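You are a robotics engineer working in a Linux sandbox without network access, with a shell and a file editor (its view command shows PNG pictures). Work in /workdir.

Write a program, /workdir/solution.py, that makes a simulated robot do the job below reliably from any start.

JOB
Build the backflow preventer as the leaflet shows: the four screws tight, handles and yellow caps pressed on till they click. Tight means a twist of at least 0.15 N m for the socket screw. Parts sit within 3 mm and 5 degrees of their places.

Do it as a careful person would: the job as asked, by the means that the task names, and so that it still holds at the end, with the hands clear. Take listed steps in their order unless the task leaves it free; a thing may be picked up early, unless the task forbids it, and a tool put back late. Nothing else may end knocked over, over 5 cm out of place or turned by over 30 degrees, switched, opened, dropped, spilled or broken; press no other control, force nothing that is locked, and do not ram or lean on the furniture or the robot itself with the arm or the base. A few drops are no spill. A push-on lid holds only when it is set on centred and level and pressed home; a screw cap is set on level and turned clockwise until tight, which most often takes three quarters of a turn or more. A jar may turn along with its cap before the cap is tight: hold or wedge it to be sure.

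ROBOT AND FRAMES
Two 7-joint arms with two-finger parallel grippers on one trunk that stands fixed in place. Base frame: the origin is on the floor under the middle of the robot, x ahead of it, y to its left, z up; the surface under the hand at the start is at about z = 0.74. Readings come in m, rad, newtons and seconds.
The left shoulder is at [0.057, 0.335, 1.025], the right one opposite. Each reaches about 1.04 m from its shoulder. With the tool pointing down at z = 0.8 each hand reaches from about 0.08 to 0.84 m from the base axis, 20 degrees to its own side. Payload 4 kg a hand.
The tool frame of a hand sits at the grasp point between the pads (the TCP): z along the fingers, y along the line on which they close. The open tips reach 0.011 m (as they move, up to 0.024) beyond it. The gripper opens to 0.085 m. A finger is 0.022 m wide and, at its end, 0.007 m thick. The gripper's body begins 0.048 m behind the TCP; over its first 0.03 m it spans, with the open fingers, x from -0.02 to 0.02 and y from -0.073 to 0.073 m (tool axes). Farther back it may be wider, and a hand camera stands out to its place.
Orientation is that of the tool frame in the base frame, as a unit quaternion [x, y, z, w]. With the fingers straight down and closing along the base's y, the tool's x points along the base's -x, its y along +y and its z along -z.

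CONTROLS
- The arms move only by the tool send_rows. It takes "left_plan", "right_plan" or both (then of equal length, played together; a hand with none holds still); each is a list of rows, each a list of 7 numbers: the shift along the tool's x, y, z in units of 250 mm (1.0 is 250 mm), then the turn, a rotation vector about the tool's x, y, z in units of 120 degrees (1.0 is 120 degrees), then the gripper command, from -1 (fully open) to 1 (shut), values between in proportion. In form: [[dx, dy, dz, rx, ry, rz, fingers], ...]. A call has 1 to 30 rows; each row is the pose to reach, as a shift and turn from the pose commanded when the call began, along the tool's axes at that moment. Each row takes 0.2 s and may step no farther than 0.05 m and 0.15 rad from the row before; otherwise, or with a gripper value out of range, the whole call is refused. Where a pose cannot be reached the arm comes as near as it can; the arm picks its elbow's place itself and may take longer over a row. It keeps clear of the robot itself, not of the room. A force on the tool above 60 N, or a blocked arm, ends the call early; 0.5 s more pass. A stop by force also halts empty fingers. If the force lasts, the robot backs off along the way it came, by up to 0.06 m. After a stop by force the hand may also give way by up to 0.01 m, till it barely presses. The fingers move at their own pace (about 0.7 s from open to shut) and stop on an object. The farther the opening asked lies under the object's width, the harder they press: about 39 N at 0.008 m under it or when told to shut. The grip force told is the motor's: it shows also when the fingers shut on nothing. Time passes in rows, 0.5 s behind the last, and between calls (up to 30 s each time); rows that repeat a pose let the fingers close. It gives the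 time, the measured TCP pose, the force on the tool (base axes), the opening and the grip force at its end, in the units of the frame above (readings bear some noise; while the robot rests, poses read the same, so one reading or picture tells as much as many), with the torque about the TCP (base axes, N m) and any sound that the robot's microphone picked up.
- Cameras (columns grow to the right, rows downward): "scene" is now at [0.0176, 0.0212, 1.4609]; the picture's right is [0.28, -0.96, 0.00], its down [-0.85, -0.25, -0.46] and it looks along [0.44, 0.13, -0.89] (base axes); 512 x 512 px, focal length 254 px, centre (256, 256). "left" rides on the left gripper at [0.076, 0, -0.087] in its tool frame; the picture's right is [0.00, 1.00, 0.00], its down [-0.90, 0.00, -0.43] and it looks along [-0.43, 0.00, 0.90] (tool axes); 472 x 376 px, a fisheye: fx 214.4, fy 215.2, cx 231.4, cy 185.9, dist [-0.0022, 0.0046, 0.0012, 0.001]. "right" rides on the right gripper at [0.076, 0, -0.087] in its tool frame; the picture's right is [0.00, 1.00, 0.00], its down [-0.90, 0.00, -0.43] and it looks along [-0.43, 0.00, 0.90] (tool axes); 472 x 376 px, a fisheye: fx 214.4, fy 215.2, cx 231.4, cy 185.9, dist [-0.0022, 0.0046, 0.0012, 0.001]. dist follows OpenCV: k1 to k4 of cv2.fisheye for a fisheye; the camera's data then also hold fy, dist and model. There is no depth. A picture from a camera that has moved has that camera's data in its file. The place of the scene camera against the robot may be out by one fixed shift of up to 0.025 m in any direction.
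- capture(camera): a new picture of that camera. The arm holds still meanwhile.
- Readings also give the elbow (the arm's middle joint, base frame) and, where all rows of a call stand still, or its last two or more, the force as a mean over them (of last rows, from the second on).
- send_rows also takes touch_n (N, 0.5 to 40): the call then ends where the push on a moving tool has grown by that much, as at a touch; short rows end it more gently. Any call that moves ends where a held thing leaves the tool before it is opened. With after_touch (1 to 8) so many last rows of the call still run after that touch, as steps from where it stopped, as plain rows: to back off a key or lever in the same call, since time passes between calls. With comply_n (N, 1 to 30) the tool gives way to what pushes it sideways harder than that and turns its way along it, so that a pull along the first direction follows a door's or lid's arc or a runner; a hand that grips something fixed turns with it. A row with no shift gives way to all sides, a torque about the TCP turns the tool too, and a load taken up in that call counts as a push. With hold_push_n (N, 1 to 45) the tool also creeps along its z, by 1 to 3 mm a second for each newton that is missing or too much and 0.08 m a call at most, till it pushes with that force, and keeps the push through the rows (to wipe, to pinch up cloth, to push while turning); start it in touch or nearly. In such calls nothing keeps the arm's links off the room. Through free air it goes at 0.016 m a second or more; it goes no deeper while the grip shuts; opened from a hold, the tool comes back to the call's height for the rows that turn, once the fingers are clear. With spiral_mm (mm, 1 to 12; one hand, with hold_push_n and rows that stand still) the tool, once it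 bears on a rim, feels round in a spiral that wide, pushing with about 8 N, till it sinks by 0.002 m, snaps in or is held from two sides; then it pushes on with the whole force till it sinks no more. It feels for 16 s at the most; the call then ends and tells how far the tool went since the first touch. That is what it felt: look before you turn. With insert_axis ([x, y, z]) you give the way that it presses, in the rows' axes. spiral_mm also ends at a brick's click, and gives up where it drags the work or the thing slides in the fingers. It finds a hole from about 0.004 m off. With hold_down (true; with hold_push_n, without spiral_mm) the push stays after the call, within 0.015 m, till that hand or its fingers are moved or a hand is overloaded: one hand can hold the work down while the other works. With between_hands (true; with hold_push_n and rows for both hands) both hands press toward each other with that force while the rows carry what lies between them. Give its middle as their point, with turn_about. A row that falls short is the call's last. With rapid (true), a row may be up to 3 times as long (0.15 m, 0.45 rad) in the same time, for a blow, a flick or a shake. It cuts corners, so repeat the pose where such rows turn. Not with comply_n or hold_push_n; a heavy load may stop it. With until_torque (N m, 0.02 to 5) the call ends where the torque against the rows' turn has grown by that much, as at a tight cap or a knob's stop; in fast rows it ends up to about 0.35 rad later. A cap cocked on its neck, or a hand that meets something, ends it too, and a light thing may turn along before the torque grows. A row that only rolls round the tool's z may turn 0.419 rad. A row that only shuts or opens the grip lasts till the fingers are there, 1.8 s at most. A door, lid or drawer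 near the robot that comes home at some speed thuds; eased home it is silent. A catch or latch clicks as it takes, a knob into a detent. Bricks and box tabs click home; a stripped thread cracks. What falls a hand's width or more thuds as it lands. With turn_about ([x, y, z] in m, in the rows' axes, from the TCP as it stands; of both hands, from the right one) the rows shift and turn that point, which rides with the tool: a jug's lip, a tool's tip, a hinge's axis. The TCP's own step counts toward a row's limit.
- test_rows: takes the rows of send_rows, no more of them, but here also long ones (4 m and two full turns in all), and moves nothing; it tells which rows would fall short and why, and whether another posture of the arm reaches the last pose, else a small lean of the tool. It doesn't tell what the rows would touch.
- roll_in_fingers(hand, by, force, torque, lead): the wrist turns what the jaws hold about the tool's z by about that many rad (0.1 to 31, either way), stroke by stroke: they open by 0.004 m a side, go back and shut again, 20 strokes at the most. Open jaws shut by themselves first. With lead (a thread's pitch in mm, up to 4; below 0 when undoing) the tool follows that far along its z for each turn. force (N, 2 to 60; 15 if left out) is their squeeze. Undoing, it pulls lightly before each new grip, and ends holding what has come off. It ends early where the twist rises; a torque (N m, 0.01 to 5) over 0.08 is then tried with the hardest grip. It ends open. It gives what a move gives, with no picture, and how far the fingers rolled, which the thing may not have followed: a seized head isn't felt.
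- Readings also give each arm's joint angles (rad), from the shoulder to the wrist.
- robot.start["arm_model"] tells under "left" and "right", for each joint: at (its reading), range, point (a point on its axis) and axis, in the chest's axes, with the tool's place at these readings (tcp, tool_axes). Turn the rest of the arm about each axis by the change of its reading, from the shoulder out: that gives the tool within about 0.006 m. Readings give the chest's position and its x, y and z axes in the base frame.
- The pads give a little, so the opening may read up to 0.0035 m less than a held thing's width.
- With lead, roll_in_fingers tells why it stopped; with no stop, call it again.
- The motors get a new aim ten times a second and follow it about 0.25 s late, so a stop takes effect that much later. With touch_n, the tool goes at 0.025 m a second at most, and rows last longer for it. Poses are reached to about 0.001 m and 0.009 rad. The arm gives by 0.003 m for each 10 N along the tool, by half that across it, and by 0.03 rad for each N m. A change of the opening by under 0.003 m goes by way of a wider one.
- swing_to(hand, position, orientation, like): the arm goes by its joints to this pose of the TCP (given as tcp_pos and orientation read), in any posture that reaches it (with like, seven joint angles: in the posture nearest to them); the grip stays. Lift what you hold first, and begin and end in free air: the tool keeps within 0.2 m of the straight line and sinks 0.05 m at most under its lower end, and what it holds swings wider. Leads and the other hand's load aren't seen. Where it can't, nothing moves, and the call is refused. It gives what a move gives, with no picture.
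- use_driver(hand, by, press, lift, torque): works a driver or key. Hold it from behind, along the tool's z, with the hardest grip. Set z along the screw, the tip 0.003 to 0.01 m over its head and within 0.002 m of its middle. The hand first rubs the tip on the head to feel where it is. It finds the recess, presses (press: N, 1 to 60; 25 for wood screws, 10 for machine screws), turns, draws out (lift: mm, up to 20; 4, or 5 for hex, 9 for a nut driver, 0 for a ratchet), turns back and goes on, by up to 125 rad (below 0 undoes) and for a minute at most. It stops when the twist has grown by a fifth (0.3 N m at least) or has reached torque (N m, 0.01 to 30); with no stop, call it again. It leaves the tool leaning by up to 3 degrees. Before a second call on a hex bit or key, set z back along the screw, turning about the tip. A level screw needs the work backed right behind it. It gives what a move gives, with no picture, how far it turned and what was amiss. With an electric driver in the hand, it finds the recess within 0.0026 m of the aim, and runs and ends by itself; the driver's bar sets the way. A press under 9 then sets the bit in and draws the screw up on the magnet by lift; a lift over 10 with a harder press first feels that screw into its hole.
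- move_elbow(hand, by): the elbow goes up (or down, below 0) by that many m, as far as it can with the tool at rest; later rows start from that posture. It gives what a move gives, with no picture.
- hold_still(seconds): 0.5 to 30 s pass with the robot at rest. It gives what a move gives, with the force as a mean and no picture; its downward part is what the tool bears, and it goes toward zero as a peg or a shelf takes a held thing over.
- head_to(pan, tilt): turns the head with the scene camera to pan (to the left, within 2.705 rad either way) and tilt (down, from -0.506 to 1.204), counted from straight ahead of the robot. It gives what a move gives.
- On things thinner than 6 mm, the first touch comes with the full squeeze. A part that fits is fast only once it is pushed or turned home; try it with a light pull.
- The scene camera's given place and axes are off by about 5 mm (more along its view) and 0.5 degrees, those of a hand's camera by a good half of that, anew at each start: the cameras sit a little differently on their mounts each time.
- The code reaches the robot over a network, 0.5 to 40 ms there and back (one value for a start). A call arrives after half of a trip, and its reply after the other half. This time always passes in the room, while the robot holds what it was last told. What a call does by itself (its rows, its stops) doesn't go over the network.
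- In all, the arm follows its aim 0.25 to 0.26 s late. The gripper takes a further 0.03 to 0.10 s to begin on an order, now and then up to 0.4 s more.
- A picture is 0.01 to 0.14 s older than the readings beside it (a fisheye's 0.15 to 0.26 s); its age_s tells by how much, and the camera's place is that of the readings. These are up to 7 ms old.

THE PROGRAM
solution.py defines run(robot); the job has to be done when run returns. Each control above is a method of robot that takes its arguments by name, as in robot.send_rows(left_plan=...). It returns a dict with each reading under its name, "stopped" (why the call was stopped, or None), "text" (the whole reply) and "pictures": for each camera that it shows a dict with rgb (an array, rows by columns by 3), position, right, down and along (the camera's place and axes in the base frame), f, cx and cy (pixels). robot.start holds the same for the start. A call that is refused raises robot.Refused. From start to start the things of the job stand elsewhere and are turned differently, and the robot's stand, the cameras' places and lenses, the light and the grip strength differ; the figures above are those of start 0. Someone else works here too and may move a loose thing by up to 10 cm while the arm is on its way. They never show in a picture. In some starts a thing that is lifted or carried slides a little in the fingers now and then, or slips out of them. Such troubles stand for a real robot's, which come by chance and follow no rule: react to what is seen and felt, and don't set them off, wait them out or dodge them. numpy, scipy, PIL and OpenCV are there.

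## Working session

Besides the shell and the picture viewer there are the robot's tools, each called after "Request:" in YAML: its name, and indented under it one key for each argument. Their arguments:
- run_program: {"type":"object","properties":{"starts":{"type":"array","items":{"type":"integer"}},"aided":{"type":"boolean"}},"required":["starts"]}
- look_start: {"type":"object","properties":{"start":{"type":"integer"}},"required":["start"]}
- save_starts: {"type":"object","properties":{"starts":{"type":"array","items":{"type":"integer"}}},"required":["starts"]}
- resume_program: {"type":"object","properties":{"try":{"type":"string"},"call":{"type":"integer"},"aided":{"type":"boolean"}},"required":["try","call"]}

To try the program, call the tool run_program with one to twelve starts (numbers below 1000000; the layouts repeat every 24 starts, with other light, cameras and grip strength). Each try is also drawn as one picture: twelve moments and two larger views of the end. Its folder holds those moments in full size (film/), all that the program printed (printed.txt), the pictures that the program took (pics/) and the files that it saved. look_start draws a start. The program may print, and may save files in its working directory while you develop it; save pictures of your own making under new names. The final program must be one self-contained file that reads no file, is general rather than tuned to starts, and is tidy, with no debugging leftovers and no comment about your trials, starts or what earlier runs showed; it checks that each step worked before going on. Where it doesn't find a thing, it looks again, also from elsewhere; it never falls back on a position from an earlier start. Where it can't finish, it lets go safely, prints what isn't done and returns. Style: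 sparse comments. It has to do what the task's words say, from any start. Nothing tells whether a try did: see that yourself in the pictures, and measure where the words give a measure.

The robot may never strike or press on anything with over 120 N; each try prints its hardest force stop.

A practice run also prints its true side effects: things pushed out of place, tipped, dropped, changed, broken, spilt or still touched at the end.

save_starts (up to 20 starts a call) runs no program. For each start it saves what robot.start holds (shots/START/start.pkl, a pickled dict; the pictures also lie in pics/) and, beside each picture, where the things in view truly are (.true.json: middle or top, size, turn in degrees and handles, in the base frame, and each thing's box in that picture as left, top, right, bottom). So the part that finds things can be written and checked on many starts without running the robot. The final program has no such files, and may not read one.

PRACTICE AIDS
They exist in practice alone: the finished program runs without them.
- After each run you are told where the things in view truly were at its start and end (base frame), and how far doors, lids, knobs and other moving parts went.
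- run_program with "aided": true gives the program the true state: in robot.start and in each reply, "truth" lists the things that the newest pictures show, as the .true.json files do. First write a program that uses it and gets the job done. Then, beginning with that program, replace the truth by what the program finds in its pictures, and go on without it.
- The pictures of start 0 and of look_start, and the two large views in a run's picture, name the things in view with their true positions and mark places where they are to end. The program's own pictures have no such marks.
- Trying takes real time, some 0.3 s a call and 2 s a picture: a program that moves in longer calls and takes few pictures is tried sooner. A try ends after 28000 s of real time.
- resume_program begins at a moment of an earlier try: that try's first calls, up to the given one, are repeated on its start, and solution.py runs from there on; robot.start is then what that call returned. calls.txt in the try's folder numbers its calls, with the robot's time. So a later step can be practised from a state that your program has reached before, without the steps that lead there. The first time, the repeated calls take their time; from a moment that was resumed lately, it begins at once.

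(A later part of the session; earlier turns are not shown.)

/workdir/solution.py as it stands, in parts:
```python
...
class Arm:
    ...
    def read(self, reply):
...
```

```bash
cd /workdir && wc -l src/*.py solution.py && cat > dev/undef.py <<'EOF'
import sys, ast, builtins, symtable
src=open(sys.argv[1] if len(sys.argv)>1 else 'solution.py').read()
top=symtable.symtable(src,'s','exec')
glob={s.get_name() for s in top.get_symbols() if s.is_assigned() or s.is_imported() or s.is_namespace()}
def walk(t):
    for s in t.get_symbols():
        if s.is_referenced() and s.is_global() and s.get_name() not in glob and not hasattr(builtins,s.get_name()):
            print('UNDEF',t.get_name(),t.get_lineno(),s.get_name())
    if t.get_type()=='function':
        for s in t.get_symbols():
            if s.is_assigned() and s.is_local() and not s.is_referenced() and not s.is_parameter() and s.get_name()!='_':
                free=any(s.get_name() in [x.get_name() for x in c.get_symbols()] for c in t.get_children())
                if not free: print('unused local',t.get_name(),t.get_lineno(),s.get_name())
    for c in t.get_children(): walk(c)
walk(top)
tree=ast.parse(src)
defined=set(); used={}
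for n in ast.walk(tree):
    if isinstance(n,(ast.FunctionDef,ast.ClassDef)): defined.add(n.name)
    if isinstance(n,ast.Attribute):
        if isinstance(n.ctx,ast.Store): defined.add(n.attr)
        else: used.setdefault(n.attr,[]).append(n)
for c in ast.walk(tree):
    if isinstance(c,ast.ClassDef):
        for b in c.body:
            if isinstance(b,ast.Assign):
                for t in ast.walk(b):
                    if isinstance(t,ast.Name) and isinstance(t.ctx,ast.Store): defined.add(t.id)
import numpy as np
known=set(dir(np.zeros(1)))|set(dir([]))|set(dir({}))|set(dir(''))|set(dir(set()))
for a,ns in used.items():
    if a in defined or a in known: continue
    ns=[n for n in ns if not (isinstance(n.value,ast.Name) and n.value.id in ('np','cv2','ndimage','math','itertools','time','robot','Rotation'))]
    if ns: print('attr?',a,[n.lineno for n in ns][:5])
names={n.id for n in ast.walk(tree) if isinstance(n,ast.Name) and isinstance(n.ctx,ast.Load)}|set(used)
for n in ast.walk(tree):
    if isinstance(n,(ast.FunctionDef,ast.ClassDef)) and n.name not in names and not n.name.startswith('__'): print('unused def',n.name,n.lineno)
for g in glob:
    if g not in names: print('unused global',g)
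for a in defined:
    if a not in names and not a.startswith('__'): print('unused attr',a)
EOF
python3 dev/undef.py
```

```text
   188 src/a_geometry.py
    32 src/b_models.py
   168 src/c_vision.py
   241 src/d_arm.py
   424 src/e_finding.py
   167 src/f_planning.py
   740 src/g_job.py
  2046 solution.py
  4006 total
unused local may_be_near 130 there
unused local outline 162 z
unused local errors 379 moved
unused local errors 379 camera
unused local ratchet 596 k
UNDEF top 875 self
unused local propose 965 turns
unused local clearances 1069 gaps
unused local hidden 1134 spots
unused local best_drag 1189 x
unused local best_drag 1189 y
unused local find_exactly 1311 reach
unused local plan 1344 pick
unused local all_ways 1374 good
unused local circle 1545 ahead
unused local send 1967 shut
unused local build 1980 part
attr? name [842, 1051, 1601, 1770, 1780]
attr? x [385]
attr? as_rotvec [440, 525]
attr? falls [826]
attr? norm [906, 84, 145, 489, 512]
attr? kind [1159, 1705, 1779, 1029, 1051]
attr? part [1695, 1705, 1029, 1051, 1713]
attr? default_rng [1983]
attr? print [2008]
attr? capture [2037, 2043, 484, 1557]
attr? vertices [157]
attr? svd [229]
attr? send_rows [530, 1973]
attr? swing_to [613]
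attr? stretch [832, 880, 832]
attr? places [1250, 1245, 1000]
attr? grasp [1641, 1881, 1640, 1757, 1172]
attr? width [1665, 1753, 1893, 1030, 1122]
attr? rest [1667, 825, 1361, 825, 1667]
attr? entry [1737, 1736]
attr? clicks [1790, 1288, 1727]
attr? as_matrix [41, 467]
attr? hold_still [607, 1733]
attr? move_elbow [619]
attr? plain [823, 1380]
attr? margin [1661, 1883, 1655, 1780]
attr? flush [2021, 2019]
attr? colour [838, 839, 839]
attr? hover [1163, 1748, 1706]
attr? head_to [1556]
attr? format_exc [2035]
attr? weight [1013, 1318]
attr? query [1278, 1285]
attr? leave [1670]
attr? integers [1993]
attr? as_quat [614]
unused global time
unused global _
```

```bash
cd /workdir && cat src/g_job.py
```

```text
# ---------------------------------------------------------------- the bench

CRUISE = 150.0


class Bench:
    """What is known of the things on the bench, and what to do next with them."""

    def __init__(self, arms, body, leaflet):
        self.arms, self.body, self.table = arms, body, body @ at(z=-FLANGE_HEIGHT)
        self.area = self.table @ at(-90, -70)
        self.leaflet = plane(leaflet @ spin(y=LEAFLET_LEAN - PI / 2) @ at(165, 0), 165, 300, 7).reshape(-1, 3)
        self.loose, self.fitted, self.before = [], [], []
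        self.clutter = self.unseen = np.zeros((0, 3))

    def built(self):
        return [(BODY, self.body)] + [part.placed for part in self.fitted]

    def stock(self, kind):
        return [part for part in self.loose if part.kind is kind]

    def open_places(self, kind):
        places = [self.body @ at(x, y, kind.home) for x, y in kind.places]
        return [place for place in places
                if not any(part.kind is kind and distance(part.pose, place) < 12 for part in self.fitted)]

    def needed(self, kind):
        return len(self.open_places(kind)) if kind.places else 1

    def lacks(self, kind):
        return len(self.stock(kind)) < self.needed(kind)

    def known(self, without=None):
        return np.vstack([apply(self.body, BODY_POINTS)]
                         + [part.points for part in self.loose + self.fitted if part is not without])

    def surroundings(self, centre, without=None):
        clouds = np.vstack([self.known(without), self.leaflet]), self.clutter, self.unseen
        return Surroundings(self.table[2, 3], clouds, centre[:3, 3])

    def take_stock(self, views, kinds):
        """Finds the standing parts of these kinds; where too few show, those known before are kept."""
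        views = [view.without(self.built()) for view in views]
        found = find_standing(views, [kind for kind in kinds if self.needed(kind)], self.area)
        parts, self.loose = distinct([p for p in self.loose if p.kind not in kinds] + found + self.loose), []
        for part in parts:
            if self.lacks(part.kind):
                self.loose.append(part)
                log('   found', part.kind.name, '%.2f' % getattr(part, 'score', 0), part.pose[:3, 3], '%.0f' % np.degrees(heading(part.pose)))  #D

    def map_clutter(self, views):
        views = [view.without([part.placed for part in self.loose]) for view in views]
        self.before = views[:8]
        self.clutter = find_clutter([view.without(self.built()) for view in views], self.area)
        feet = self.clutter[self.clutter[:, 2] < self.table[2, 3] + 10][::3]
        feet = feet[KDTree(self.known()[:, :2]).query(feet[:, :2])[0] > 12]
        self.unseen = np.vstack([feet + height * UP for height in (26, 51, 76)])

    def add_found(self, part):
        """Takes note of a part that was looked for, if it was found. It may happen to sit in its place."""
        if part:
            footprint = KDTree(part.points[:, :2])
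            self.clutter, self.unseen = (cloud[footprint.query(cloud[:, :2])[0] > 6]
                                         for cloud in (self.clutter, self.unseen))
            place = next(filter(part.sits_at, self.open_places(part.kind)), None)
            if place is None or part.kind.clicks:
                self.loose.append(part)
            else:
                self.fitted.append(Part(part.kind, place))

    def ledges(self):
        """The heights above the flange at which a fallen part may lie on the body."""
        return (-12, 2, 11) + (34,) * any(part.kind.shape is COVER for part in self.fitted)

    def strays(self, sightings, kind):
        """The sightings that are not of a part of this kind that is known already."""
        return distinct(sightings, [part for part in self.loose + self.fitted if part.kind is kind])

    def find_lost(self, views, kind):
        """Rough sightings of a lost part, on the body and on the bench. The other parts are found anew."""
        self.take_stock(views, [other for other in (BLOCK, *KINDS.values()) if other is not kind])
        views = [view.without([part.placed for part in self.loose]) for view in views]
        ledges = [(self.body @ at(-10, 0, z), 55, 190) for z in self.ledges()]
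        found = find_lying(views, self.before, kind, ledges, self.built(), 1, 3)
        views, before = ([view.without(self.built()) for view in some] for some in (views, self.before))
        found += find_lying(views, before, kind, [(self.area, *AREA)], [], 0.2, 30)
        return self.strays(sorted(found, key=lambda part: -part.score), kind)

    def find_exactly(self, views, rough):
        """The part that close views show about here, if any."""
        x, y, _ = apply(inverse(self.body), rough.middle)
        heights = [z - FLANGE_HEIGHT for z in (0, 9, 18, 27)] + [*self.ledges()] * int(abs(x) < 75 and abs(y) < 200)
        reach = 35 + np.abs(rough.kind.shape.hull).max()
        areas = [(self.body @ at(x, y, z), reach, reach) for z in heights]
        found = self.strays(find_lying(views, [], rough.kind, areas, self.built(), 1, 3), rough.kind)
        log('   sightings', [('%.2f/%.2f' % (p.score, p.weight), (inverse(self.body) @ p.pose)[:3, 3].round(), '%.2f' % p.pose[2, 2]) for p in found[:3]])  #D
        if found and found[0].score > 0.27:
            return Part(rough.kind, settled(found[0].pose, rough.kind, self.table[2, 3]), examined=True)
        return None

    def overhead(self, poses, load):
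        """The poses, raised till the hand and its load pass over what is near them."""
        cloud = np.vstack([self.known(), self.clutter, self.unseen])
        raised = []
        for pose in poses:
            foot, clear = pose[2, 3] - 25, self.table[2, 3] + CRUISE
            if load:
                shape = load.part.kind.shape
                foot = min(foot, shape.lowest(pose @ load.held))
                if lean(pose) < 0.35:
                    away = np.linalg.norm(cloud[:, :2] - pose[:2, 3], axis=1) - np.abs(shape.hull[:, :2]).max() - 30
                    clear = np.clip(np.max(cloud[:, 2] + 18 - 0.6 * np.maximum(away, 0)), self.table[2, 3] + 45, clear)
            raised.append(shifted(pose, max(clear - foot, 0) * UP))
        return raised

    def grasps(self, part, *choices, without=None):
        return grasps(self.arms, part, self.built(), self.surroundings(part.pose, without or part), *choices)

    def releases(self, kind, grips):
        return [releases(self.arms, kind, place, self.surroundings(place), grips) for place in self.open_places(kind)]

    def plan(self, kind, current):
        """The next part of this kind, where it goes (None: out of its corner) and how."""
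        parts, places = self.stock(kind), self.open_places(kind)
        part = next((part for part in parts if not part.upright or part.pose[2, 3] > self.table[2, 3] + 30), None)
        if part is None:
            puts = self.releases(kind, kind.plain_grips)
            picks = [self.grasps(part, kind.plain_grips) for part in parts]
            options = [[combine(pick, put, current) for put in puts] for pick in picks]
            costs = np.minimum([[option.cost for option in row] for row in options], 30)
            i, j = min(zip(*linear_sum_assignment(costs)), key=lambda pair: costs[pair])
            part = parts[i]
            if costs[i, j] < 10:
                return part, places[j], options[i][j]
        grips, picks = self.all_ways(part)
        if part.upright:
            puts = self.releases(kind, grips)
            choices = [(place, combine(picks, put, current)) for place, put in zip(places, puts)]
            if not kind.rest and cheapest(option for _, option in choices).cost > 12:
                choices += self.relays(part, grips, picks, puts, current)
        else:
            choices = self.rightings(part, grips, picks, current)
        if cheapest(picks.values()).cost > 10 and part.top[2] < self.table[2, 3] + 31.5:
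            drag = best_drag(self.arms, part, self.surroundings(part.pose, part))
            choices.append((None, replace(drag, cost=drag.cost + (18 if part.upright else 35))))
        place, option = min(choices, key=lambda choice: choice[1].cost, default=(None, Option()))
        if option.cost == math.inf:
            self.loose.remove(part)
            raise Failed(f"no hand can take a {kind.name} to its place")
        return part, place, option

    def all_ways(self, part):
        """The grips worth a thought on an awkward part, and their picks."""
        every = part.kind.grips + part.kind.slant_grips * (not part.upright)
        picks = self.grasps(part, every, (14, 7))
        ranked = sorted(picks, key=lambda key: picks[key].cost + key[1].cost)
        good = [grip for arm, grip in ranked[:16 if part.upright else None] if picks[arm, grip].cost < math.inf]
        return [grip for grip in every if grip.plain or grip in good], picks

    def free_spots(self, part):
        around = self.surroundings(self.table @ at(-160, 0), part)
        spots = [self.table @ at(x, y) for x, y in product(range(-260, -80, 25), range(-125, 126, 25))]
        spots.sort(key=lambda spot: abs(spot[1, 3]) + abs(spot[0, 3] - 450)
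                   - 8 * min(around.clearances(Shape([disc(15, 0, 80)]), spot, 35)))
        chosen = []
        for spot in spots:
            if all(distance(spot, other) > 45 for other in chosen):
                chosen.append(spot)
        return [spot for spot in chosen[:3] if min(around.clearances(Shape([disc(28, 0, 80)]), spot)) > 2]

    def relays(self, part, grips, picks, puts, current):
        """Free spots on the bench where a hand can leave the part for a better grip."""
        kind, choices = part.kind, []
        for spot, yaw in product(self.free_spots(part), [0] if kind.round else np.arange(6) * PI / 6):
            there = self.grasps(Part(kind, spot @ at(yaw=yaw)), grips, without=part)
            first = combine(picks, there, current, 0.3)
            second = cheapest(combine(there, put, first.arm) for put in puts)
            choices.append((spot @ at(yaw=yaw), replace(first, cost=first.cost + second.cost + 3)))
        return choices

    def rightings(self, part, grips, picks, current):
        """Free spots where a hand can stand a toppled part up, or lay one down that is on its head."""
        kind, choices = part.kind, []
        stance = kind.stances[int(part.pose[2, 2] < -0.7)][0]
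        alike = kind.round and stance[2, 2] > 0.99
        for spot in self.free_spots(part):
            around = self.surroundings(spot, part)
            for yaw in [0] if alike else np.arange(12) * PI / 6:
                place = spot @ at(yaw=yaw) @ stance
                choices.append((place, combine(picks, releases(self.arms, kind, place, around, grips), current)))
        return choices

    def early_moves(self):
        """Moves to free spots for the parts that the cover would shut in."""
        cover = Part(KINDS["cover"], self.open_places(KINDS["cover"])[0])
        for part in list(self.loose):
            if part.kind.name in ("screw", "handle", "cap") and distance(part.pose, self.table) < 130:
                self.fitted.append(cover)
                later = cheapest(self.grasps(part, part.kind.plain_grips).values()).cost
                if later > 10:
                    later = cheapest(self.grasps(part, part.kind.grips, (14, 7)).values()).cost
                self.fitted.remove(cover)
                if later > 10:
                    grips, picks = self.all_ways(part)
                    choices = self.relays(part, grips, picks, self.releases(part.kind, grips), None)
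                    if choices and cheapest(picks.values()).cost < (later - 4 if later < 20 else 25):
                        yield part, *min(choices, key=lambda choice: choice[1].cost)

    def driving_pose(self, screw, current):
        """The arm that stands straightest over the screw, and its pose at the start of a stroke beside the dome."""
        head = apply(screw.pose, (0, 0, 29))
        dome = min((apply(self.body, (*bore, 0)) - head for bore in BORES), key=np.linalg.norm)
        for tilt in np.arange(0, 0.4, 0.02):
            poses = {}
            for arm in self.arms:
                ahead = arm.azimuth(head) + PI
                roll = wrapped(2 * (ahead - math.atan2(dome[1], dome[0]))) / 2
                poses[arm] = tool(head, ahead, -tilt) @ at(z=-20.5, yaw=roll - STROKE / 2)
            able = [arm for arm in self.arms if arm.spare_reach(shifted(poses[arm], 20 * UP)) > 0]
            if able:
                arm = current if current in able else max(able, key=lambda a: a.spare_reach(poses[a]))
                return arm, poses[arm]
        raise Failed("a screw is out of reach")

    def key_hold(self, key, screws):
        """The arm and the tool's pose on the key that reach it and all these screws."""
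        options = []
        for arm, tilt in product(self.arms, (0, 0.15, 0.3, 0.45, 0.6)):
            hold = tool((0, 0, 108), 0, -tilt) @ at(z=-6)
            facing = at(yaw=PI * (math.cos(heading(key) - arm.azimuth(key[:3, 3])) > 0))
            poses = [key @ facing @ at(z=lift) @ hold for lift in (0, 50)]
            poses += [key_on(arm, screw) @ at(z=lift, yaw=side * KEY_STROKE / 2) @ hold
                      for screw in screws for side in (-1, 0, 1) for lift in (0, 18)]
            options.append(Option(posture_cost(arm, poses) + 4 * tilt, arm, facing @ hold, 16, 18))
        option = cheapest(options)
        if option.cost == math.inf:
            raise Failed("no hand can take the key to the screws")
        return option


def key_on(arm, screw):
    return at(*screw.top, arm.azimuth(screw.top) + PI)


# ---------------------------------------------------------------- the job

OFFSETS = 0, 40, -40
OFFSETS = 0,  #D
PITCH = 1.25
SEATED = -8.5
STROKE, KEY_STROKE = 1.35, 1.3
SNUG, TIGHT, KEY_TIGHT = 0.1, 0.19, 0.25
NEAR = [(0, 0, 0)] * 2 + around(0.9, 0)[::2] + around(1.6, 0)
FAR = [(side * x, y, 0) for x in (2.6, 3.8, 5, 6.2) for side in (1, -1) for y in (0, 1.3, -1.3)]


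class Job:
    def __init__(self, robot):
        self.robot = robot
        self.arms = [Arm(robot, "left"), Arm(robot, "right")]
        self.arm = self.scout = self.guess = self.bench = None

    # -- moving about

    def rise(self):
        arm = self.arm
        height = self.bench.overhead([arm.pose], arm.load)[0][2, 3] if self.bench else 0
        if arm.pose[2, 3] < height - 5:
            arm.level(height, 18)

    def use(self, arm):
        if self.arm not in (arm, None):
            self.rise()
            self.arm.glide(self.arm.rest_pose())
        self.arm = arm

    def feel_along(self, poses, force=5, settle=0):
        """Moves gently; what stops the hand is kept in mind."""
        arm, start = self.arm, self.arm.pose
        for _ in range(3):
            arm.follow(poses, settle, touch_n=force)
            if not arm.stopped:
                return
            if np.linalg.norm(arm.force) > 0.6 * force:
< truncated lines 287-410 >
...as")
        moved, part.pose = seen.pose @ inverse(part.pose), seen.pose
        return moved

    # -- one part

    def approach(self, part, option, gap):
        """Brings the hand before the part; returns the grasp as a close look corrects it."""
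        self.use(option.arm)
        option.arm.aim_fingers(gap)
        self.travel(option.arm, option.grasp @ at(z=-LOOK_BACK))
        return self.look_closely(part) @ option.grasp

    def close_on(self, part, option, grasp):
        arm = self.arm
        try:
            self.feel_along(between(arm.pose, grasp, 5))
            arm.align(grasp, (0, 0, 20), 0.8)
        except Failed:
            self.bench.loose.remove(part)
            raise
        arm.fingers(0)
        if not -4.5 < arm.gap - option.width < 2:
            log('   gap', arm.gap)  #D
            self.bench.loose.remove(part)
            arm.fingers(option.width + option.margin)
            arm.move(grasp @ at(z=-LOOK_BACK), 8)
            raise Failed(f"the fingers missed the {part.kind.name}")

    def pick(self, part, option):
        arm = option.arm
        grasp = self.approach(part, option, option.width + option.margin)
        self.close_on(part, option, grasp)
        held = inverse(arm.pose) @ part.pose
        held[1, 3] -= apply(held, part.kind.middle)[1]
        arm.load = Load(part, held, option.width)
        self.bench.loose.remove(part)
        if part.kind.rest and abs(part.pose[2, 3] - self.bench.table[2, 3] - part.kind.rest) < 3:
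            self.bench.clutter = np.vstack([self.bench.clutter, part.points])
        lifted = shifted(arm.pose, 3 * UP)
        arm.follow([lifted] + between(lifted, grasp @ inverse(option.grasp) @ option.leave, 8), 0)

    def carry(self, place, lift, doubt=False):
        """Takes the held part to lift above place; returns the tool's pose that has it in place."""
        arm, load = self.arm, self.arm.load
        self.travel(arm, shifted(place @ inverse(load.held), lift * UP))
        slid = find_slide(arm.look(), arm.pose, load) if doubt or load.part.kind is KEY else None
        if slid is not None:
            log('SLID')  #D
            load.held = slid
            way = way_down(load.part.kind, place @ inverse(slid))
            cost = self.bench.surroundings(place).cost(hand_shape(load.width + 7), way) + posture_cost(arm, way[:2])
            if cost == math.inf:
                raise Failed(f"the {load.part.kind.name} has slid in the fingers")
            arm.move(shifted(way[0], lift * UP), 5)
        return place @ inverse(load.held)

    def release(self):
        arm = self.arm
        arm.relax()
        load, arm.load = arm.load, None
        arm.fingers(load.width + 7)
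        arm.level(arm.pose[2, 3] + 45, 6, 2)

    def set_down(self, place):
        part = self.arm.load.part
        self.arm.move(shifted(self.carry(place, 20), -6 * UP), 2, touch_n=4, settle=0)
        self.release()
        part.pose, part.examined = place, False
        if part.upright and abs(place[2, 3] - self.bench.table[2, 3] - part.kind.rest) < 1:
            self.bench.loose.append(part)
        else:
            self.bench.add_found(self.examine(part))

    def insert(self, place):
        kind = self.arm.load.part.kind
        if not any(self.probe(place, self.carry(place, kind.hover + 8, doubt), probes)
                   for doubt, probes in ((False, NEAR), (True, NEAR + FAR))):
            raise Failed(f"the {kind.name} does not go in")
        self.release()

    def probe(self, place, release, probes):
        """Lowers the held part, feeling round for the way wherever it meets a rim; tells whether it got home."""
        arm, load, kind = self.arm, self.arm.load, self.arm.load.part.kind
        tips = apply(inverse(load.held), [(x, 0, fingertip(load.width)) for x in (-11, 11)])
        overhang = max(0, -tips[:, 2].min())
        arm.heard = ""

        def height():
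            return (arm.pose @ load.held)[2, 3] - place[2, 3]

        def push(line, start, end, force):
            lifts = np.linspace(start, end, math.ceil((start - end) / 1.5) + 1)
            arm.follow([shifted(line, lift * UP) for lift in lifts], 1, touch_n=force)
            log('   push %.1f' % height(), ((arm.pose @ load.held) - place)[:2, 3], arm.force, arm.heard)  #D

        def home(line):
            if not kind.clicks:
                push(line, height() - 1, -5, 6)
                return height() < 1 + overhang
            for depth, force in ((-5, 15), (-9, 25)):
                if "snap" not in arm.heard and height() > depth + 2 and (force < 20 or height() < 4):
                    push(line, height() - 1, depth, force)
                    arm.call(self.robot.hold_still, seconds=0.5)
            return "snap" in arm.heard

        arm.move(shifted(release, (kind.entry + 2) * UP), 5, touch_n=5, settle=0)
        barrier = max(kind.entry, height() - 2.5)
        for aside in apply(at(yaw=heading(release)), probes):
            line = shifted(release, aside)
            push(line, barrier + 1.5, barrier - 2.4, 4)
            if height() < barrier - 1.2 or "snap" in arm.heard:
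                if home(line):
                    return True
                barrier = height()
            elif height() > barrier + 0.7:
                barrier = height()
        arm.relax()
        arm.level(arm.pose[2, 3] + kind.hover + 8 - height(), 4)
        return False

    def drag(self, part, option):
        arm = option.arm
        press = self.approach(part, option, option.width)
        self.bench.loose.remove(part)
        self.feel_along(between(arm.pose, shifted(press, 3 * UP), 5))
        arm.move(shifted(press, -3 * UP), 1, touch_n=4, settle=0)
        shift = (option.release - option.grasp)[:3, 3]
        down = shifted(press, (arm.pose[2, 3] - press[2, 3] - 1.3) * UP)
        arm.follow([down] + between(down, shifted(down, shift), 3), 0)
        arm.level(arm.pose[2, 3] + 6)
        arm.move(arm.pose @ at(z=-LOOK_BACK), 10)
        self.bench.add_found(self.examine(Part(part.kind, shifted(part.pose, 0.7 * shift))))

    def confirm(self, part):
        """Checks by sight that a part which went home by feel has stayed there."""
        view, built = self.arm.look(), self.bench.built()
        rise = fit([view], part.kind.shape, lambda n: part.pose @ at(*n), [0.3, 0.3, 4], (5, 3, 2, 1.5), built)[2]
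        points, tangents = view.outline(part.kind.shape, part.pose, built)
        match = view.agreement(*view.trace(part.pose @ at(z=rise), points, tangents)).mean() if len(points) else 0
        log('   inspect', part.kind.name, '%.2f %.1f' % (match, rise))  #D
        if match < 0.2 or rise > 3:
            seen = self.examine(part)
            if seen and not seen.sits_at(part.pose, 2):
                self.bench.add_found(seen)
                raise Failed(f"the {part.kind.name} is not in its place")

    def advance(self, part, place, option):
        """Takes a part to a place on the body or the bench; with no place, out of its corner."""
        kind = part.kind
        log('PLAN', kind.name, option.arm.side, 'cost %.1f' % option.cost, 'tilt %.2f' % lean(option.grasp), 'w %.0f+%.0f' % (option.width, option.margin), (inverse(self.bench.body) @ part.pose)[:3, 3], '->', place if place is None else (inverse(self.bench.body) @ place)[:3, 3], 'tilt %.2f' % lean(option.release))  #D
        if place is None:
            return self.drag(part, option)
        self.pick(part, option)
        turn = heading(inverse(place) @ option.release @ self.arm.load.held)
        place = place @ at(yaw=turn if kind.round else PI * round(turn / PI))
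        if place[2, 3] < self.bench.table[2, 3] + 30:
            return self.set_down(place)
        self.insert(place)
        part.pose = place
        if not kind.clicks:
            self.confirm(part)
        self.bench.fitted.append(part)

    def let_go(self):
        """Puts back what the hand still holds, and lifts the hand clear."""
        arm = self.arm
        for _ in range(2):
            with suppress(Failed):
                arm.relax()
                if arm.load and arm.load.part.kind is KEY:
                    self.insert(arm.load.part.pose)
                elif arm.load:
                    self.set_down(arm.load.part.pose)
        if arm.load:
            arm.move(shifted(arm.pose, -200 * UP), 5, touch_n=5)
            self.release()
        self.rise()

    def persist(self, step, *arguments, tries=3):
        for left in reversed(range(tries)):
            try:
                return step(*arguments)
            except Failed as trouble:
                log('TROUBLE', trouble)  #D
                self.let_go()
                if not left or isinstance(trouble, Lost):
                    raise

    def fit_next(self, kind):
        """Fits one part, after as many searches and moves on the bench as that takes."""
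        bench = self.bench
        count = bench.needed(kind)
        for _ in range(6):
            self.search(kind)
            if bench.needed(kind) == count:
                self.advance(*bench.plan(kind, self.arm))
            if bench.needed(kind) < count:
                return
        raise Failed(f"a {kind.name} could not be fitted")

    # -- screws

    def take_head(self, screw):
        arm, start = self.bench.driving_pose(screw, self.arm)
        log('HEAD', arm.side, 'tilt %.2f' % lean(start), start[:3, 3])  #D
        self.use(arm)
        arm.aim_fingers(19)
        self.travel(arm, shifted(start, 20 * UP))
        self.feel_along(between(arm.pose, start, 5))
        return start

    def twist(self, start, torque):
        """One stroke of the fingers; tells whether the screw resisted with this torque."""
        arm = self.arm
        arm.align(start, (0, 0, 20), 0.8)
        arm.fingers(0)
        gripped = arm.gap > 9
        if gripped:
            arm.roll(STROKE, until_torque=torque)
        resisted = bool(arm.stopped)
        log('   twist', torque, resisted, arm.torque[2], arm.reply[arm.side + '_grip_force'])  #D
        arm.fingers(19)
        if not gripped:
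            raise Failed("the fingers missed a screw's head")
        arm.move(start, settle=0)
        return resisted

    def run_down(self, screw):
        start, lead = self.take_head(screw), PITCH * STROKE / (2 * PI)
        seated = self.bench.body[2, 3] + SEATED
        while screw.pose[2, 3] > seated + lead:
            self.arm.align(start, (0, 0, 20), 0.8)
            self.arm.ratchet(3, STROKE, lead)
            screw.pose, start = shifted(screw.pose, -3 * lead * UP), shifted(start, -3 * lead * UP)
        if not any(self.twist(start, SNUG) for _ in range(15)):
            raise Failed("a screw does not come down")
        screw.pose[2, 3] = seated
        log('   snug', true_screw(self, screw))  #D

    def tighten_by_hand(self, screw):
        start = self.take_head(screw)
        tight = any(self.twist(start, TIGHT) for _ in range(3))
        log('   by hand', tight, true_screw(self, screw))  #D
        return tight

    def take_key(self, screws):
        self.search(BLOCK)
        block = self.bench.stock(BLOCK)[0]
        key = block.pose @ KEY_PLACE
        option = self.bench.key_hold(key, screws)
        arm, hold = option.arm, option.grasp
        log('KEY', arm.side, 'cost %.1f' % option.cost, 'tilt %.2f' % lean(hold))  #D
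        self.approach(block, replace(option, grasp=key @ hold), option.width + option.margin)
        key = block.pose @ KEY_PLACE
        x, y, yaw = fit([arm.look()], KEY_BAR, lambda n: key @ at(n[0], n[1], 0, n[2]) @ BAR_ON_KEY, [3, 3, 0.05],
                        (5, 4, 3, 2, 1.5))
        log('   bar', np.array([x, y, np.degrees(yaw)]), key[:3, 3])  #D
        key = key @ at(x, y, 0, yaw)
        self.close_on(block, option, key @ hold)
        key = key @ at(yaw=heading(hold))
        held = inverse(arm.pose) @ key
        held[1, 3] -= (held @ BAR_ON_KEY)[1, 3]
        arm.load = Load(Part(KEY, key), held, option.width)
        arm.move(shifted(arm.pose, 48 * UP), 4)

    def turn_key(self, screw):
        """Sets the key on the head and turns it under a light push, till it has dropped in and the screw resists."""
        arm, load = self.arm, self.arm.load
        start = key_on(arm, screw) @ at(yaw=KEY_STROKE / 2)
        line = self.carry(start, 16)

        def tip():
            return (arm.pose @ load.held)[:3, 3]

        probes, aside = iter(apply(at(yaw=heading(line)), NEAR + FAR)), np.zeros(3)
        for _ in range(30):
            arm.move(shifted(line, aside + 6 * UP), 10, settle=0)
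            arm.follow([shifted(line, aside + lift * UP) for lift in np.arange(4.5, -7, -1.5)], 1, touch_n=4)
            met = tip()[2] - start[2, 3]
            arm.move(shifted(arm.pose, -1.5 * UP), settle=0)
            arm.follow([turned(arm.pose, tip(), -turn * UP) for turn in np.linspace(0, KEY_STROKE, 15)[1:]], 1,
                       until_torque=KEY_TIGHT)
            tight, end = bool(arm.stopped), tip()[2] - start[2, 3]
            log('   key', '%.1f %.1f' % (met, end), (tip() - start[:3, 3])[:2], arm.force, tight, '%.2f' % wrapped(heading(line) - heading(arm.pose)), arm.torque[2])  #D
            eased = turned(arm.pose, tip(), 0.09 * UP)
            arm.follow([eased, eased, shifted(eased, 4 * UP), shifted(eased, (8 - end) * UP)], 0)
            if tight:
                return log('   key tight', true_screw(self, screw))  #D
                return
            if end > max(met - 1.5, -2.5):
                aside = next(probes, aside)
        raise Failed("a screw did not come tight")

    def tighten_with_key(self, screws):
        if screws:
            self.take_key(screws)
            while screws:
                self.turn_key(screws[0])
                del screws[0]
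            self.insert(self.arm.load.part.pose)

    def tighten(self):
        bench = self.bench
        screws = [min((part for part in bench.fitted if part.kind.shape is SCREW),
                      key=lambda part: distance(part.pose, bench.body @ at(*hole))) for hole in SCREW_HOLES]
        for screw in screws:
            self.persist(self.run_down, screw)
        self.persist(self.tighten_with_key, [screw for screw in screws if not self.persist(self.tighten_by_hand, screw)])

    def build(self):
        self.survey()
        for move in self.bench.early_moves():
            with suppress(Failed):
                self.persist(self.advance, *move, tries=1)
        for kind in KINDS.values():
            while self.bench.needed(kind):
                self.persist(self.fit_next, kind, tries=5)
            if kind.shape is SCREW:
                self.tighten()


def run(robot):
    job = Job(robot)
    try:
        job.build()
    except Failed as trouble:
        left = [kind.name for kind in KINDS.values() if not job.bench or job.bench.needed(kind)]
        print(f"Not done: {trouble}. Still to fit: {', '.join(left) or 'nothing'}.")
    with suppress(Failed):
        job.use(None)
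```

```bash
cd /workdir && sed -n 280,415p src/g_job.py; cat dev/drop.py; cat dev/debug.py
```

```text
        """Moves gently; what stops the hand is kept in mind."""
        arm, start = self.arm, self.arm.pose
        for _ in range(3):
            arm.follow(poses, settle, touch_n=force)
            if not arm.stopped:
                return
            if np.linalg.norm(arm.force) > 0.6 * force:
                log('   contact', arm.force, arm.torque, apply(inverse(arm.pose), arm.contact()[-1]))  #D
                self.bench.clutter = np.vstack([self.bench.clutter, arm.contact()])
                back = start[:3, 3] - arm.pose[:3, 3]
                arm.move(shifted(arm.pose, back * min(30 / max(np.linalg.norm(back), 1), 1)), 8)
                break
            poses = poses[min(range(len(poses)), key=lambda k: distance(poses[k], arm.pose)):]
        raise Failed("something is in the hand's way")

    def travel(self, arm, goal):
        self.use(arm)
        self.rise()
        way = self.bench.overhead(arm.across(arm.pulled_in(goal), 25 if arm.load else 40), arm.load)
        arm.follow([arm.pulled_in(pose) for pose in way], 0)
        arm.raise_elbow()
        down = [arm.pulled_in(pose) for pose in between(way[-1], goal, 12)]
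        if arm.load:
            arm.follow(down)
        else:
            self.feel_along(down, 7, 2)

    # -- looking

    def view_from(self, arm, pose):
        self.use(arm)
        arm.glide(pose)
        return arm.look()

    def sweep(self, offset):
        """Pictures of the whole bench: its front, the body and what lies behind it."""
        arm = self.scout
        self.use(arm)
        self.rise()
        rows = [y + offset for y in (170, -20, -220)][::arm.sign]
        spots = ([(-210, y, 190, -0.15) for y in rows] + [(-70, y, 190, -0.2) for y in rows[::-1]]
                 + [(-30, side * 110 * arm.sign - 20 + offset, 200, -0.55) for side in (1, -1)])
        arm.aim_fingers(OPEN)
        return [self.view_from(arm, self.guess @ tool(spot[:3], PI, spot[3]) @ frame(-CAMERA)) for spot in spots]

    def circle(self, arm, body):
        """Pictures of the flange from all sides."""
        ahead = arm.azimuth(body[:3, 3]) - heading(body)
        spots = ((180, -0.3, -30, -90, 75), (250, 0, -10, -20, 55), (180, -0.1, -35, 0, 55), (110, 0, -10, 10, 55),
                 (50, 0, -10, -10, 60), (140, -0.2, -25, 90, 75), (180, -0.2, -150, 100, 150))
        return [self.view_from(arm, body @ tool((x, y * arm.sign, z), ahead + math.radians(yaw) * arm.sign, tilt))
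                for yaw, tilt, x, y, z in spots]

    def spot_body(self):
        for head in (None, (0.0, 0.9), (0.5, 0.9), (-0.5, 0.9)):
            if head:
                self.robot.head_to(pan=head[0], tilt=head[1])
            score, body = find_body(View(self.robot.capture(camera="scene")["pictures"]["scene"]))
            log('body', '%.2f' % score, body[:3, 3])  #D
            if score > 0.15:
                return body
        raise Failed("the body was not found")

    def survey(self):
        for arm in self.arms:
            arm.move(shifted(arm.pose, (-60, 0, 40)))
            arm.unfold()
        guess = self.spot_body()
        first, second = sorted(self.arms, key=lambda arm: np.linalg.norm(arm.shoulder - guess[:3, 3]))
        self.scout, self.guess = first, guess
        for offset in OFFSETS:
            views = self.sweep(offset)
            score, body = find_flange(views[3:], guess)
            log('flange', '%.2f' % score, body[:3, 3])  #D
            if score > 0.15:
                break
        else:
            raise Failed("the body's flange was not found")
        close = self.circle(first, body)
        body = calibrate(views[3:] + close, body, first.mount, [10, 10, 5, 0.05])
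        others = self.circle(second, body)
        calibrate(others, body, second.mount, [0.5, 0.5, 0.5, 0.005])
        log('calibrated', body[:3, 3], '%.2f' % np.degrees(heading(body)), first.mount * [1, 1, 1, 1e3, 1e3, 1e3], second.mount * [1, 1, 1, 1e3, 1e3, 1e3])  #D
        if abs(body[2, 3] - FLANGE_HEIGHT - TABLE) < 3:
            body[2, 3] = TABLE + FLANGE_HEIGHT
        self.bench = Bench(self.arms, body, find_leaflet(views[3:], body))
        views += close + others[-1:]
        self.bench.take_stock(views, [BLOCK, *KINDS.values()])
        self.bench.map_clutter(views)

    def examine(self, rough):
        """Looks at a part closely from several sides; returns it as it lies, if it is there."""
        bench, views = self.bench, []
        around = bench.surroundings(rough.pose)
        for turn in (-2.1, -0.7, 0.7, 2.1):
            option = best_view(self.arms, rough, turn, bench.built(), around, self.arm)
            if option.cost < 25:
                option.arm.aim_fingers(OPEN)
                self.travel(option.arm, option.grasp)
                views.append(option.arm.look())
        found = bench.find_exactly(views, rough) if views else None
        log('EXAMINED', rough.kind.name, len(views), found and (found.middle, found.pose[:3, 2]), truth(self, rough))  #D
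        return found

    def search(self, kind):
        """Looks over the bench and the body for parts of this kind that have fallen or been moved."""
        bench = self.bench
        for offset in OFFSETS:
            if bench.lacks(kind) and kind is BLOCK:
                bench.take_stock(self.sweep(offset), [kind])
            elif bench.lacks(kind):
                for rough in bench.find_lost(self.sweep(offset), kind)[:3]:
                    log('SIGHTING', kind.name, '%.2f' % rough.score, rough.middle, rough.pose[:3, 2])  #D
                    if bench.lacks(kind):
                        bench.add_found(self.examine(rough))
        if bench.lacks(kind):
            raise Lost(f"a {kind.name} was not found")

    def look_closely(self, part):
        """Finds a standing part anew in a picture from close by; returns how it has moved."""
        if part.examined:
            return np.eye(4)
        view, built = self.arm.look(), self.bench.built()
        if hidden(part, view.eye, built) > 0.5:
            log('   close look: hidden')  #D
            return np.eye(4)
        seen = refine([view], part.kind, part.pose, (6, 4, 3, 2, 1.5), built)
        log('   close look', '%.2f' % seen.score, (seen.pose - part.pose)[:2, 3], '%.1f' % np.degrees(heading(seen.pose) - heading(part.pose)))  #D
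        if seen.score < 0.25 or distance(seen.pose, part.pose) > 4:
            self.bench.loose.remove(part)
            raise Failed(f"the {part.kind.name} is not where it was")
        moved, part.pose = seen.pose @ inverse(part.pose), seen.pose
        return moved

    # -- one part



TABLE_ = [([0.5311, 0.2744, 1.0126, 0.4515, -0.0863, 1.0506], 'seat*,poppet*,seat*', 0), ([0.4486, 0.3075, 1.1049, 0.4542, -0.0697, 1.0557], 'seat*,poppet*,seat*', 1), ([0.4581, 0.3568, 1.0627, 0.5369, -0.0827, 1.0075], 'seat,poppet*,seat*', 3), ([0.4435, 0.121, 1.062, 0.445, -0.3122, 1.0442], 'cap!,handle*,cap*', 2), ([0.5104, 0.1862, 1.042, 0.4116, -0.2054, 1.0921], 'cap!,handle*', 9), ([0.5127, 0.1803, 1.0394, 0.4279, -0.1677, 1.1101], 'cap*,handle*,cap*', 4), ([0.5325, 0.1085, 1.0073, 0.4454, -0.3114, 1.0435], 'handle*,cap*,cap*', 5), ([0.4494, 0.0979, 1.0496, 0.4114, -0.2057, 1.0885], 'gasket*,cover*,screw*', 6), ([0.4223, 0.1818, 1.0774, 0.5098, -0.188, 1.0061], 'gasket,cover*,screw*,screw*', 7), ([0.4269, 0.1707, 1.0848, 0.5132, -0.179, 1.0116], 'gasket*,cover,screw*,screw*', 8), ([0.4521, 0.084, 1.0839, 0.447, -0.3092, 1.0689], 'gasket,cover,screw*,screw*', 10), ([0.4468, 0.3091, 1.1026, 0.4321, -0.1574, 1.0754], 'gasket,cover,screw*,screw*', 11)]
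SEED_ = 1
_send = Arm.send
DROP = [None]
def send(self, rows, **options):
    if self.load and DROP[0] is not None:
        if DROP[0] < len(rows) and not options:
            k, DROP[0], load, self.load = DROP[0], None, self.load, None
            self.command, shut = float(1 - 2 * (load.width + 8) / OPEN), self.command
            plan = [[*map(float, row), shut if i < k else self.command] for i, row in enumerate(rows[:k + 3])]
            self.call(self.robot.send_rows, **{self.side + "_plan": plan})
            log('DROPPED', load.part.kind.name, (self.pose @ load.held)[:3, 3])
            self.fingers(load.width + 8)
            raise Failed('dropped')
        DROP[0] = max(DROP[0] - len(rows), 0)
    _send(self, rows, **options)
Arm.send = send
def build(self):
    here = np.array(list(self.robot.start['left_tcp_pos']) + list(self.robot.start['right_tcp_pos']))
    _, todo, s = min(TABLE_, key=lambda t: np.linalg.norm(here - t[0]))
    rng = np.random.default_rng(s + SEED_)
    self.survey()
    for item in todo.split(','):
        try:
            if item == 'T': self.tighten(); continue
            kind = KINDS[item.strip('*!')]
            if '!' in item:
                part = min(self.bench.stock(kind), key=lambda p: distance(p.pose, self.bench.table))
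                self.bench.fitted += [Part(kind, p) for p in self.bench.open_places(kind)[1:]]
                self.bench.loose = [p for p in self.bench.loose if p is part or p.kind is not kind]
            DROP[0] = int(rng.integers(3, 21)) if '*' in item else None
            log('ITEM', item, DROP[0])
            self.persist(self.fit_next, kind, tries=3)
            log('DONE', item)
        except Failed as trouble:
            log('GAVE UP', item, trouble); print('GAVE UP', item, trouble)
        if _CLOCK[0] > 620: break
Job.build = build


import pickle, time, traceback, builtins
np.set_printoptions(precision=2, suppress=True, linewidth=170)
_LOGF = open('log.txt', 'w')
_CLOCK = [0.0, 0]
def log(*a):
    builtins.print('%6.1f #%d' % tuple(_CLOCK), *a, file=_LOGF, flush=True)
def extra(rep):
    return ' | '.join(l for l in rep['text'].split('\n') if l and not l.startswith(('time','left_','right_','chest','head','left joints','right joints')))
class Spy:
    def __init__(s, robot):
        s.r = robot; s.start = robot.start; s.Refused = robot.Refused; s.f = open('calls.pkl', 'wb')
        pickle.dump(('start', {}, robot.start), s.f)
    def __getattr__(s, name):
        def call(**kw):
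            try: rep = getattr(s.r, name)(**kw)
            except s.Refused as e:
                log('REFUSED', name, e); pickle.dump((name, kw, str(e)), s.f); s.f.flush(); raise
            _CLOCK[0] = rep.get('time', _CLOCK[0]); _CLOCK[1] += 1
            pickle.dump((name, kw, rep), s.f); s.f.flush()
            if name != 'capture':
                side = kw.get('hand') or ('left' if 'left_plan' in kw else 'right')
                if side + '_tcp_pos' in rep:
                    opts = {k: v for k, v in kw.items() if 'plan' not in k and k not in ('hand', 'position', 'orientation', 'like')}
                    log('    .', name, side[0], len(kw.get(side + '_plan', ())), opts or '', np.array(rep[side + '_tcp_pos']) * 1000, 'gap %.1f' % (rep[side + '_finger_gap'] * 1000),
                        'grip', rep[side + '_grip_force'], 'F', rep[side + '_ft_force'], 'T', rep[side + '_ft_torque'], 'q', np.array(rep[side + '_joint angles']), extra(rep)[:600])
            else: log('    . capture', kw['camera'])
            return rep
        return call
_run = run
def run(robot):
    try: _run(Spy(robot))
    except BaseException:
        log(traceback.format_exc()); raise
def true_screw(job, screw):
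    rep = job.robot.capture(camera=job.arm.side)
    for t in rep.get('truth', ()):
        if t['name'] == 'socket screw' and np.linalg.norm(np.array(t['centre'][:2]) * 1000 - screw.pose[:2, 3]) < 8:
            return t['yaw'], t['centre'][2]
_NAMES = {'check seat':'seat','check poppet':'poppet','cover gasket':'gasket','domed cover':'cover','socket screw':'screw','wing handle':'handle','test cap':'cap'}
def truth(job, rough):
    rep = job.robot.capture(camera=job.arm.side)
    ts = [t for t in rep.get('truth', ()) if _NAMES.get(t['name']) == rough.kind.name]
    t = min(ts, key=lambda t: np.linalg.norm(np.array(t['centre']) * 1000 - rough.middle), default=None)
    return t and 'TRUE %s' % {k: v for k, v in t.items() if k not in ('name', 'box', 'handles')}
```

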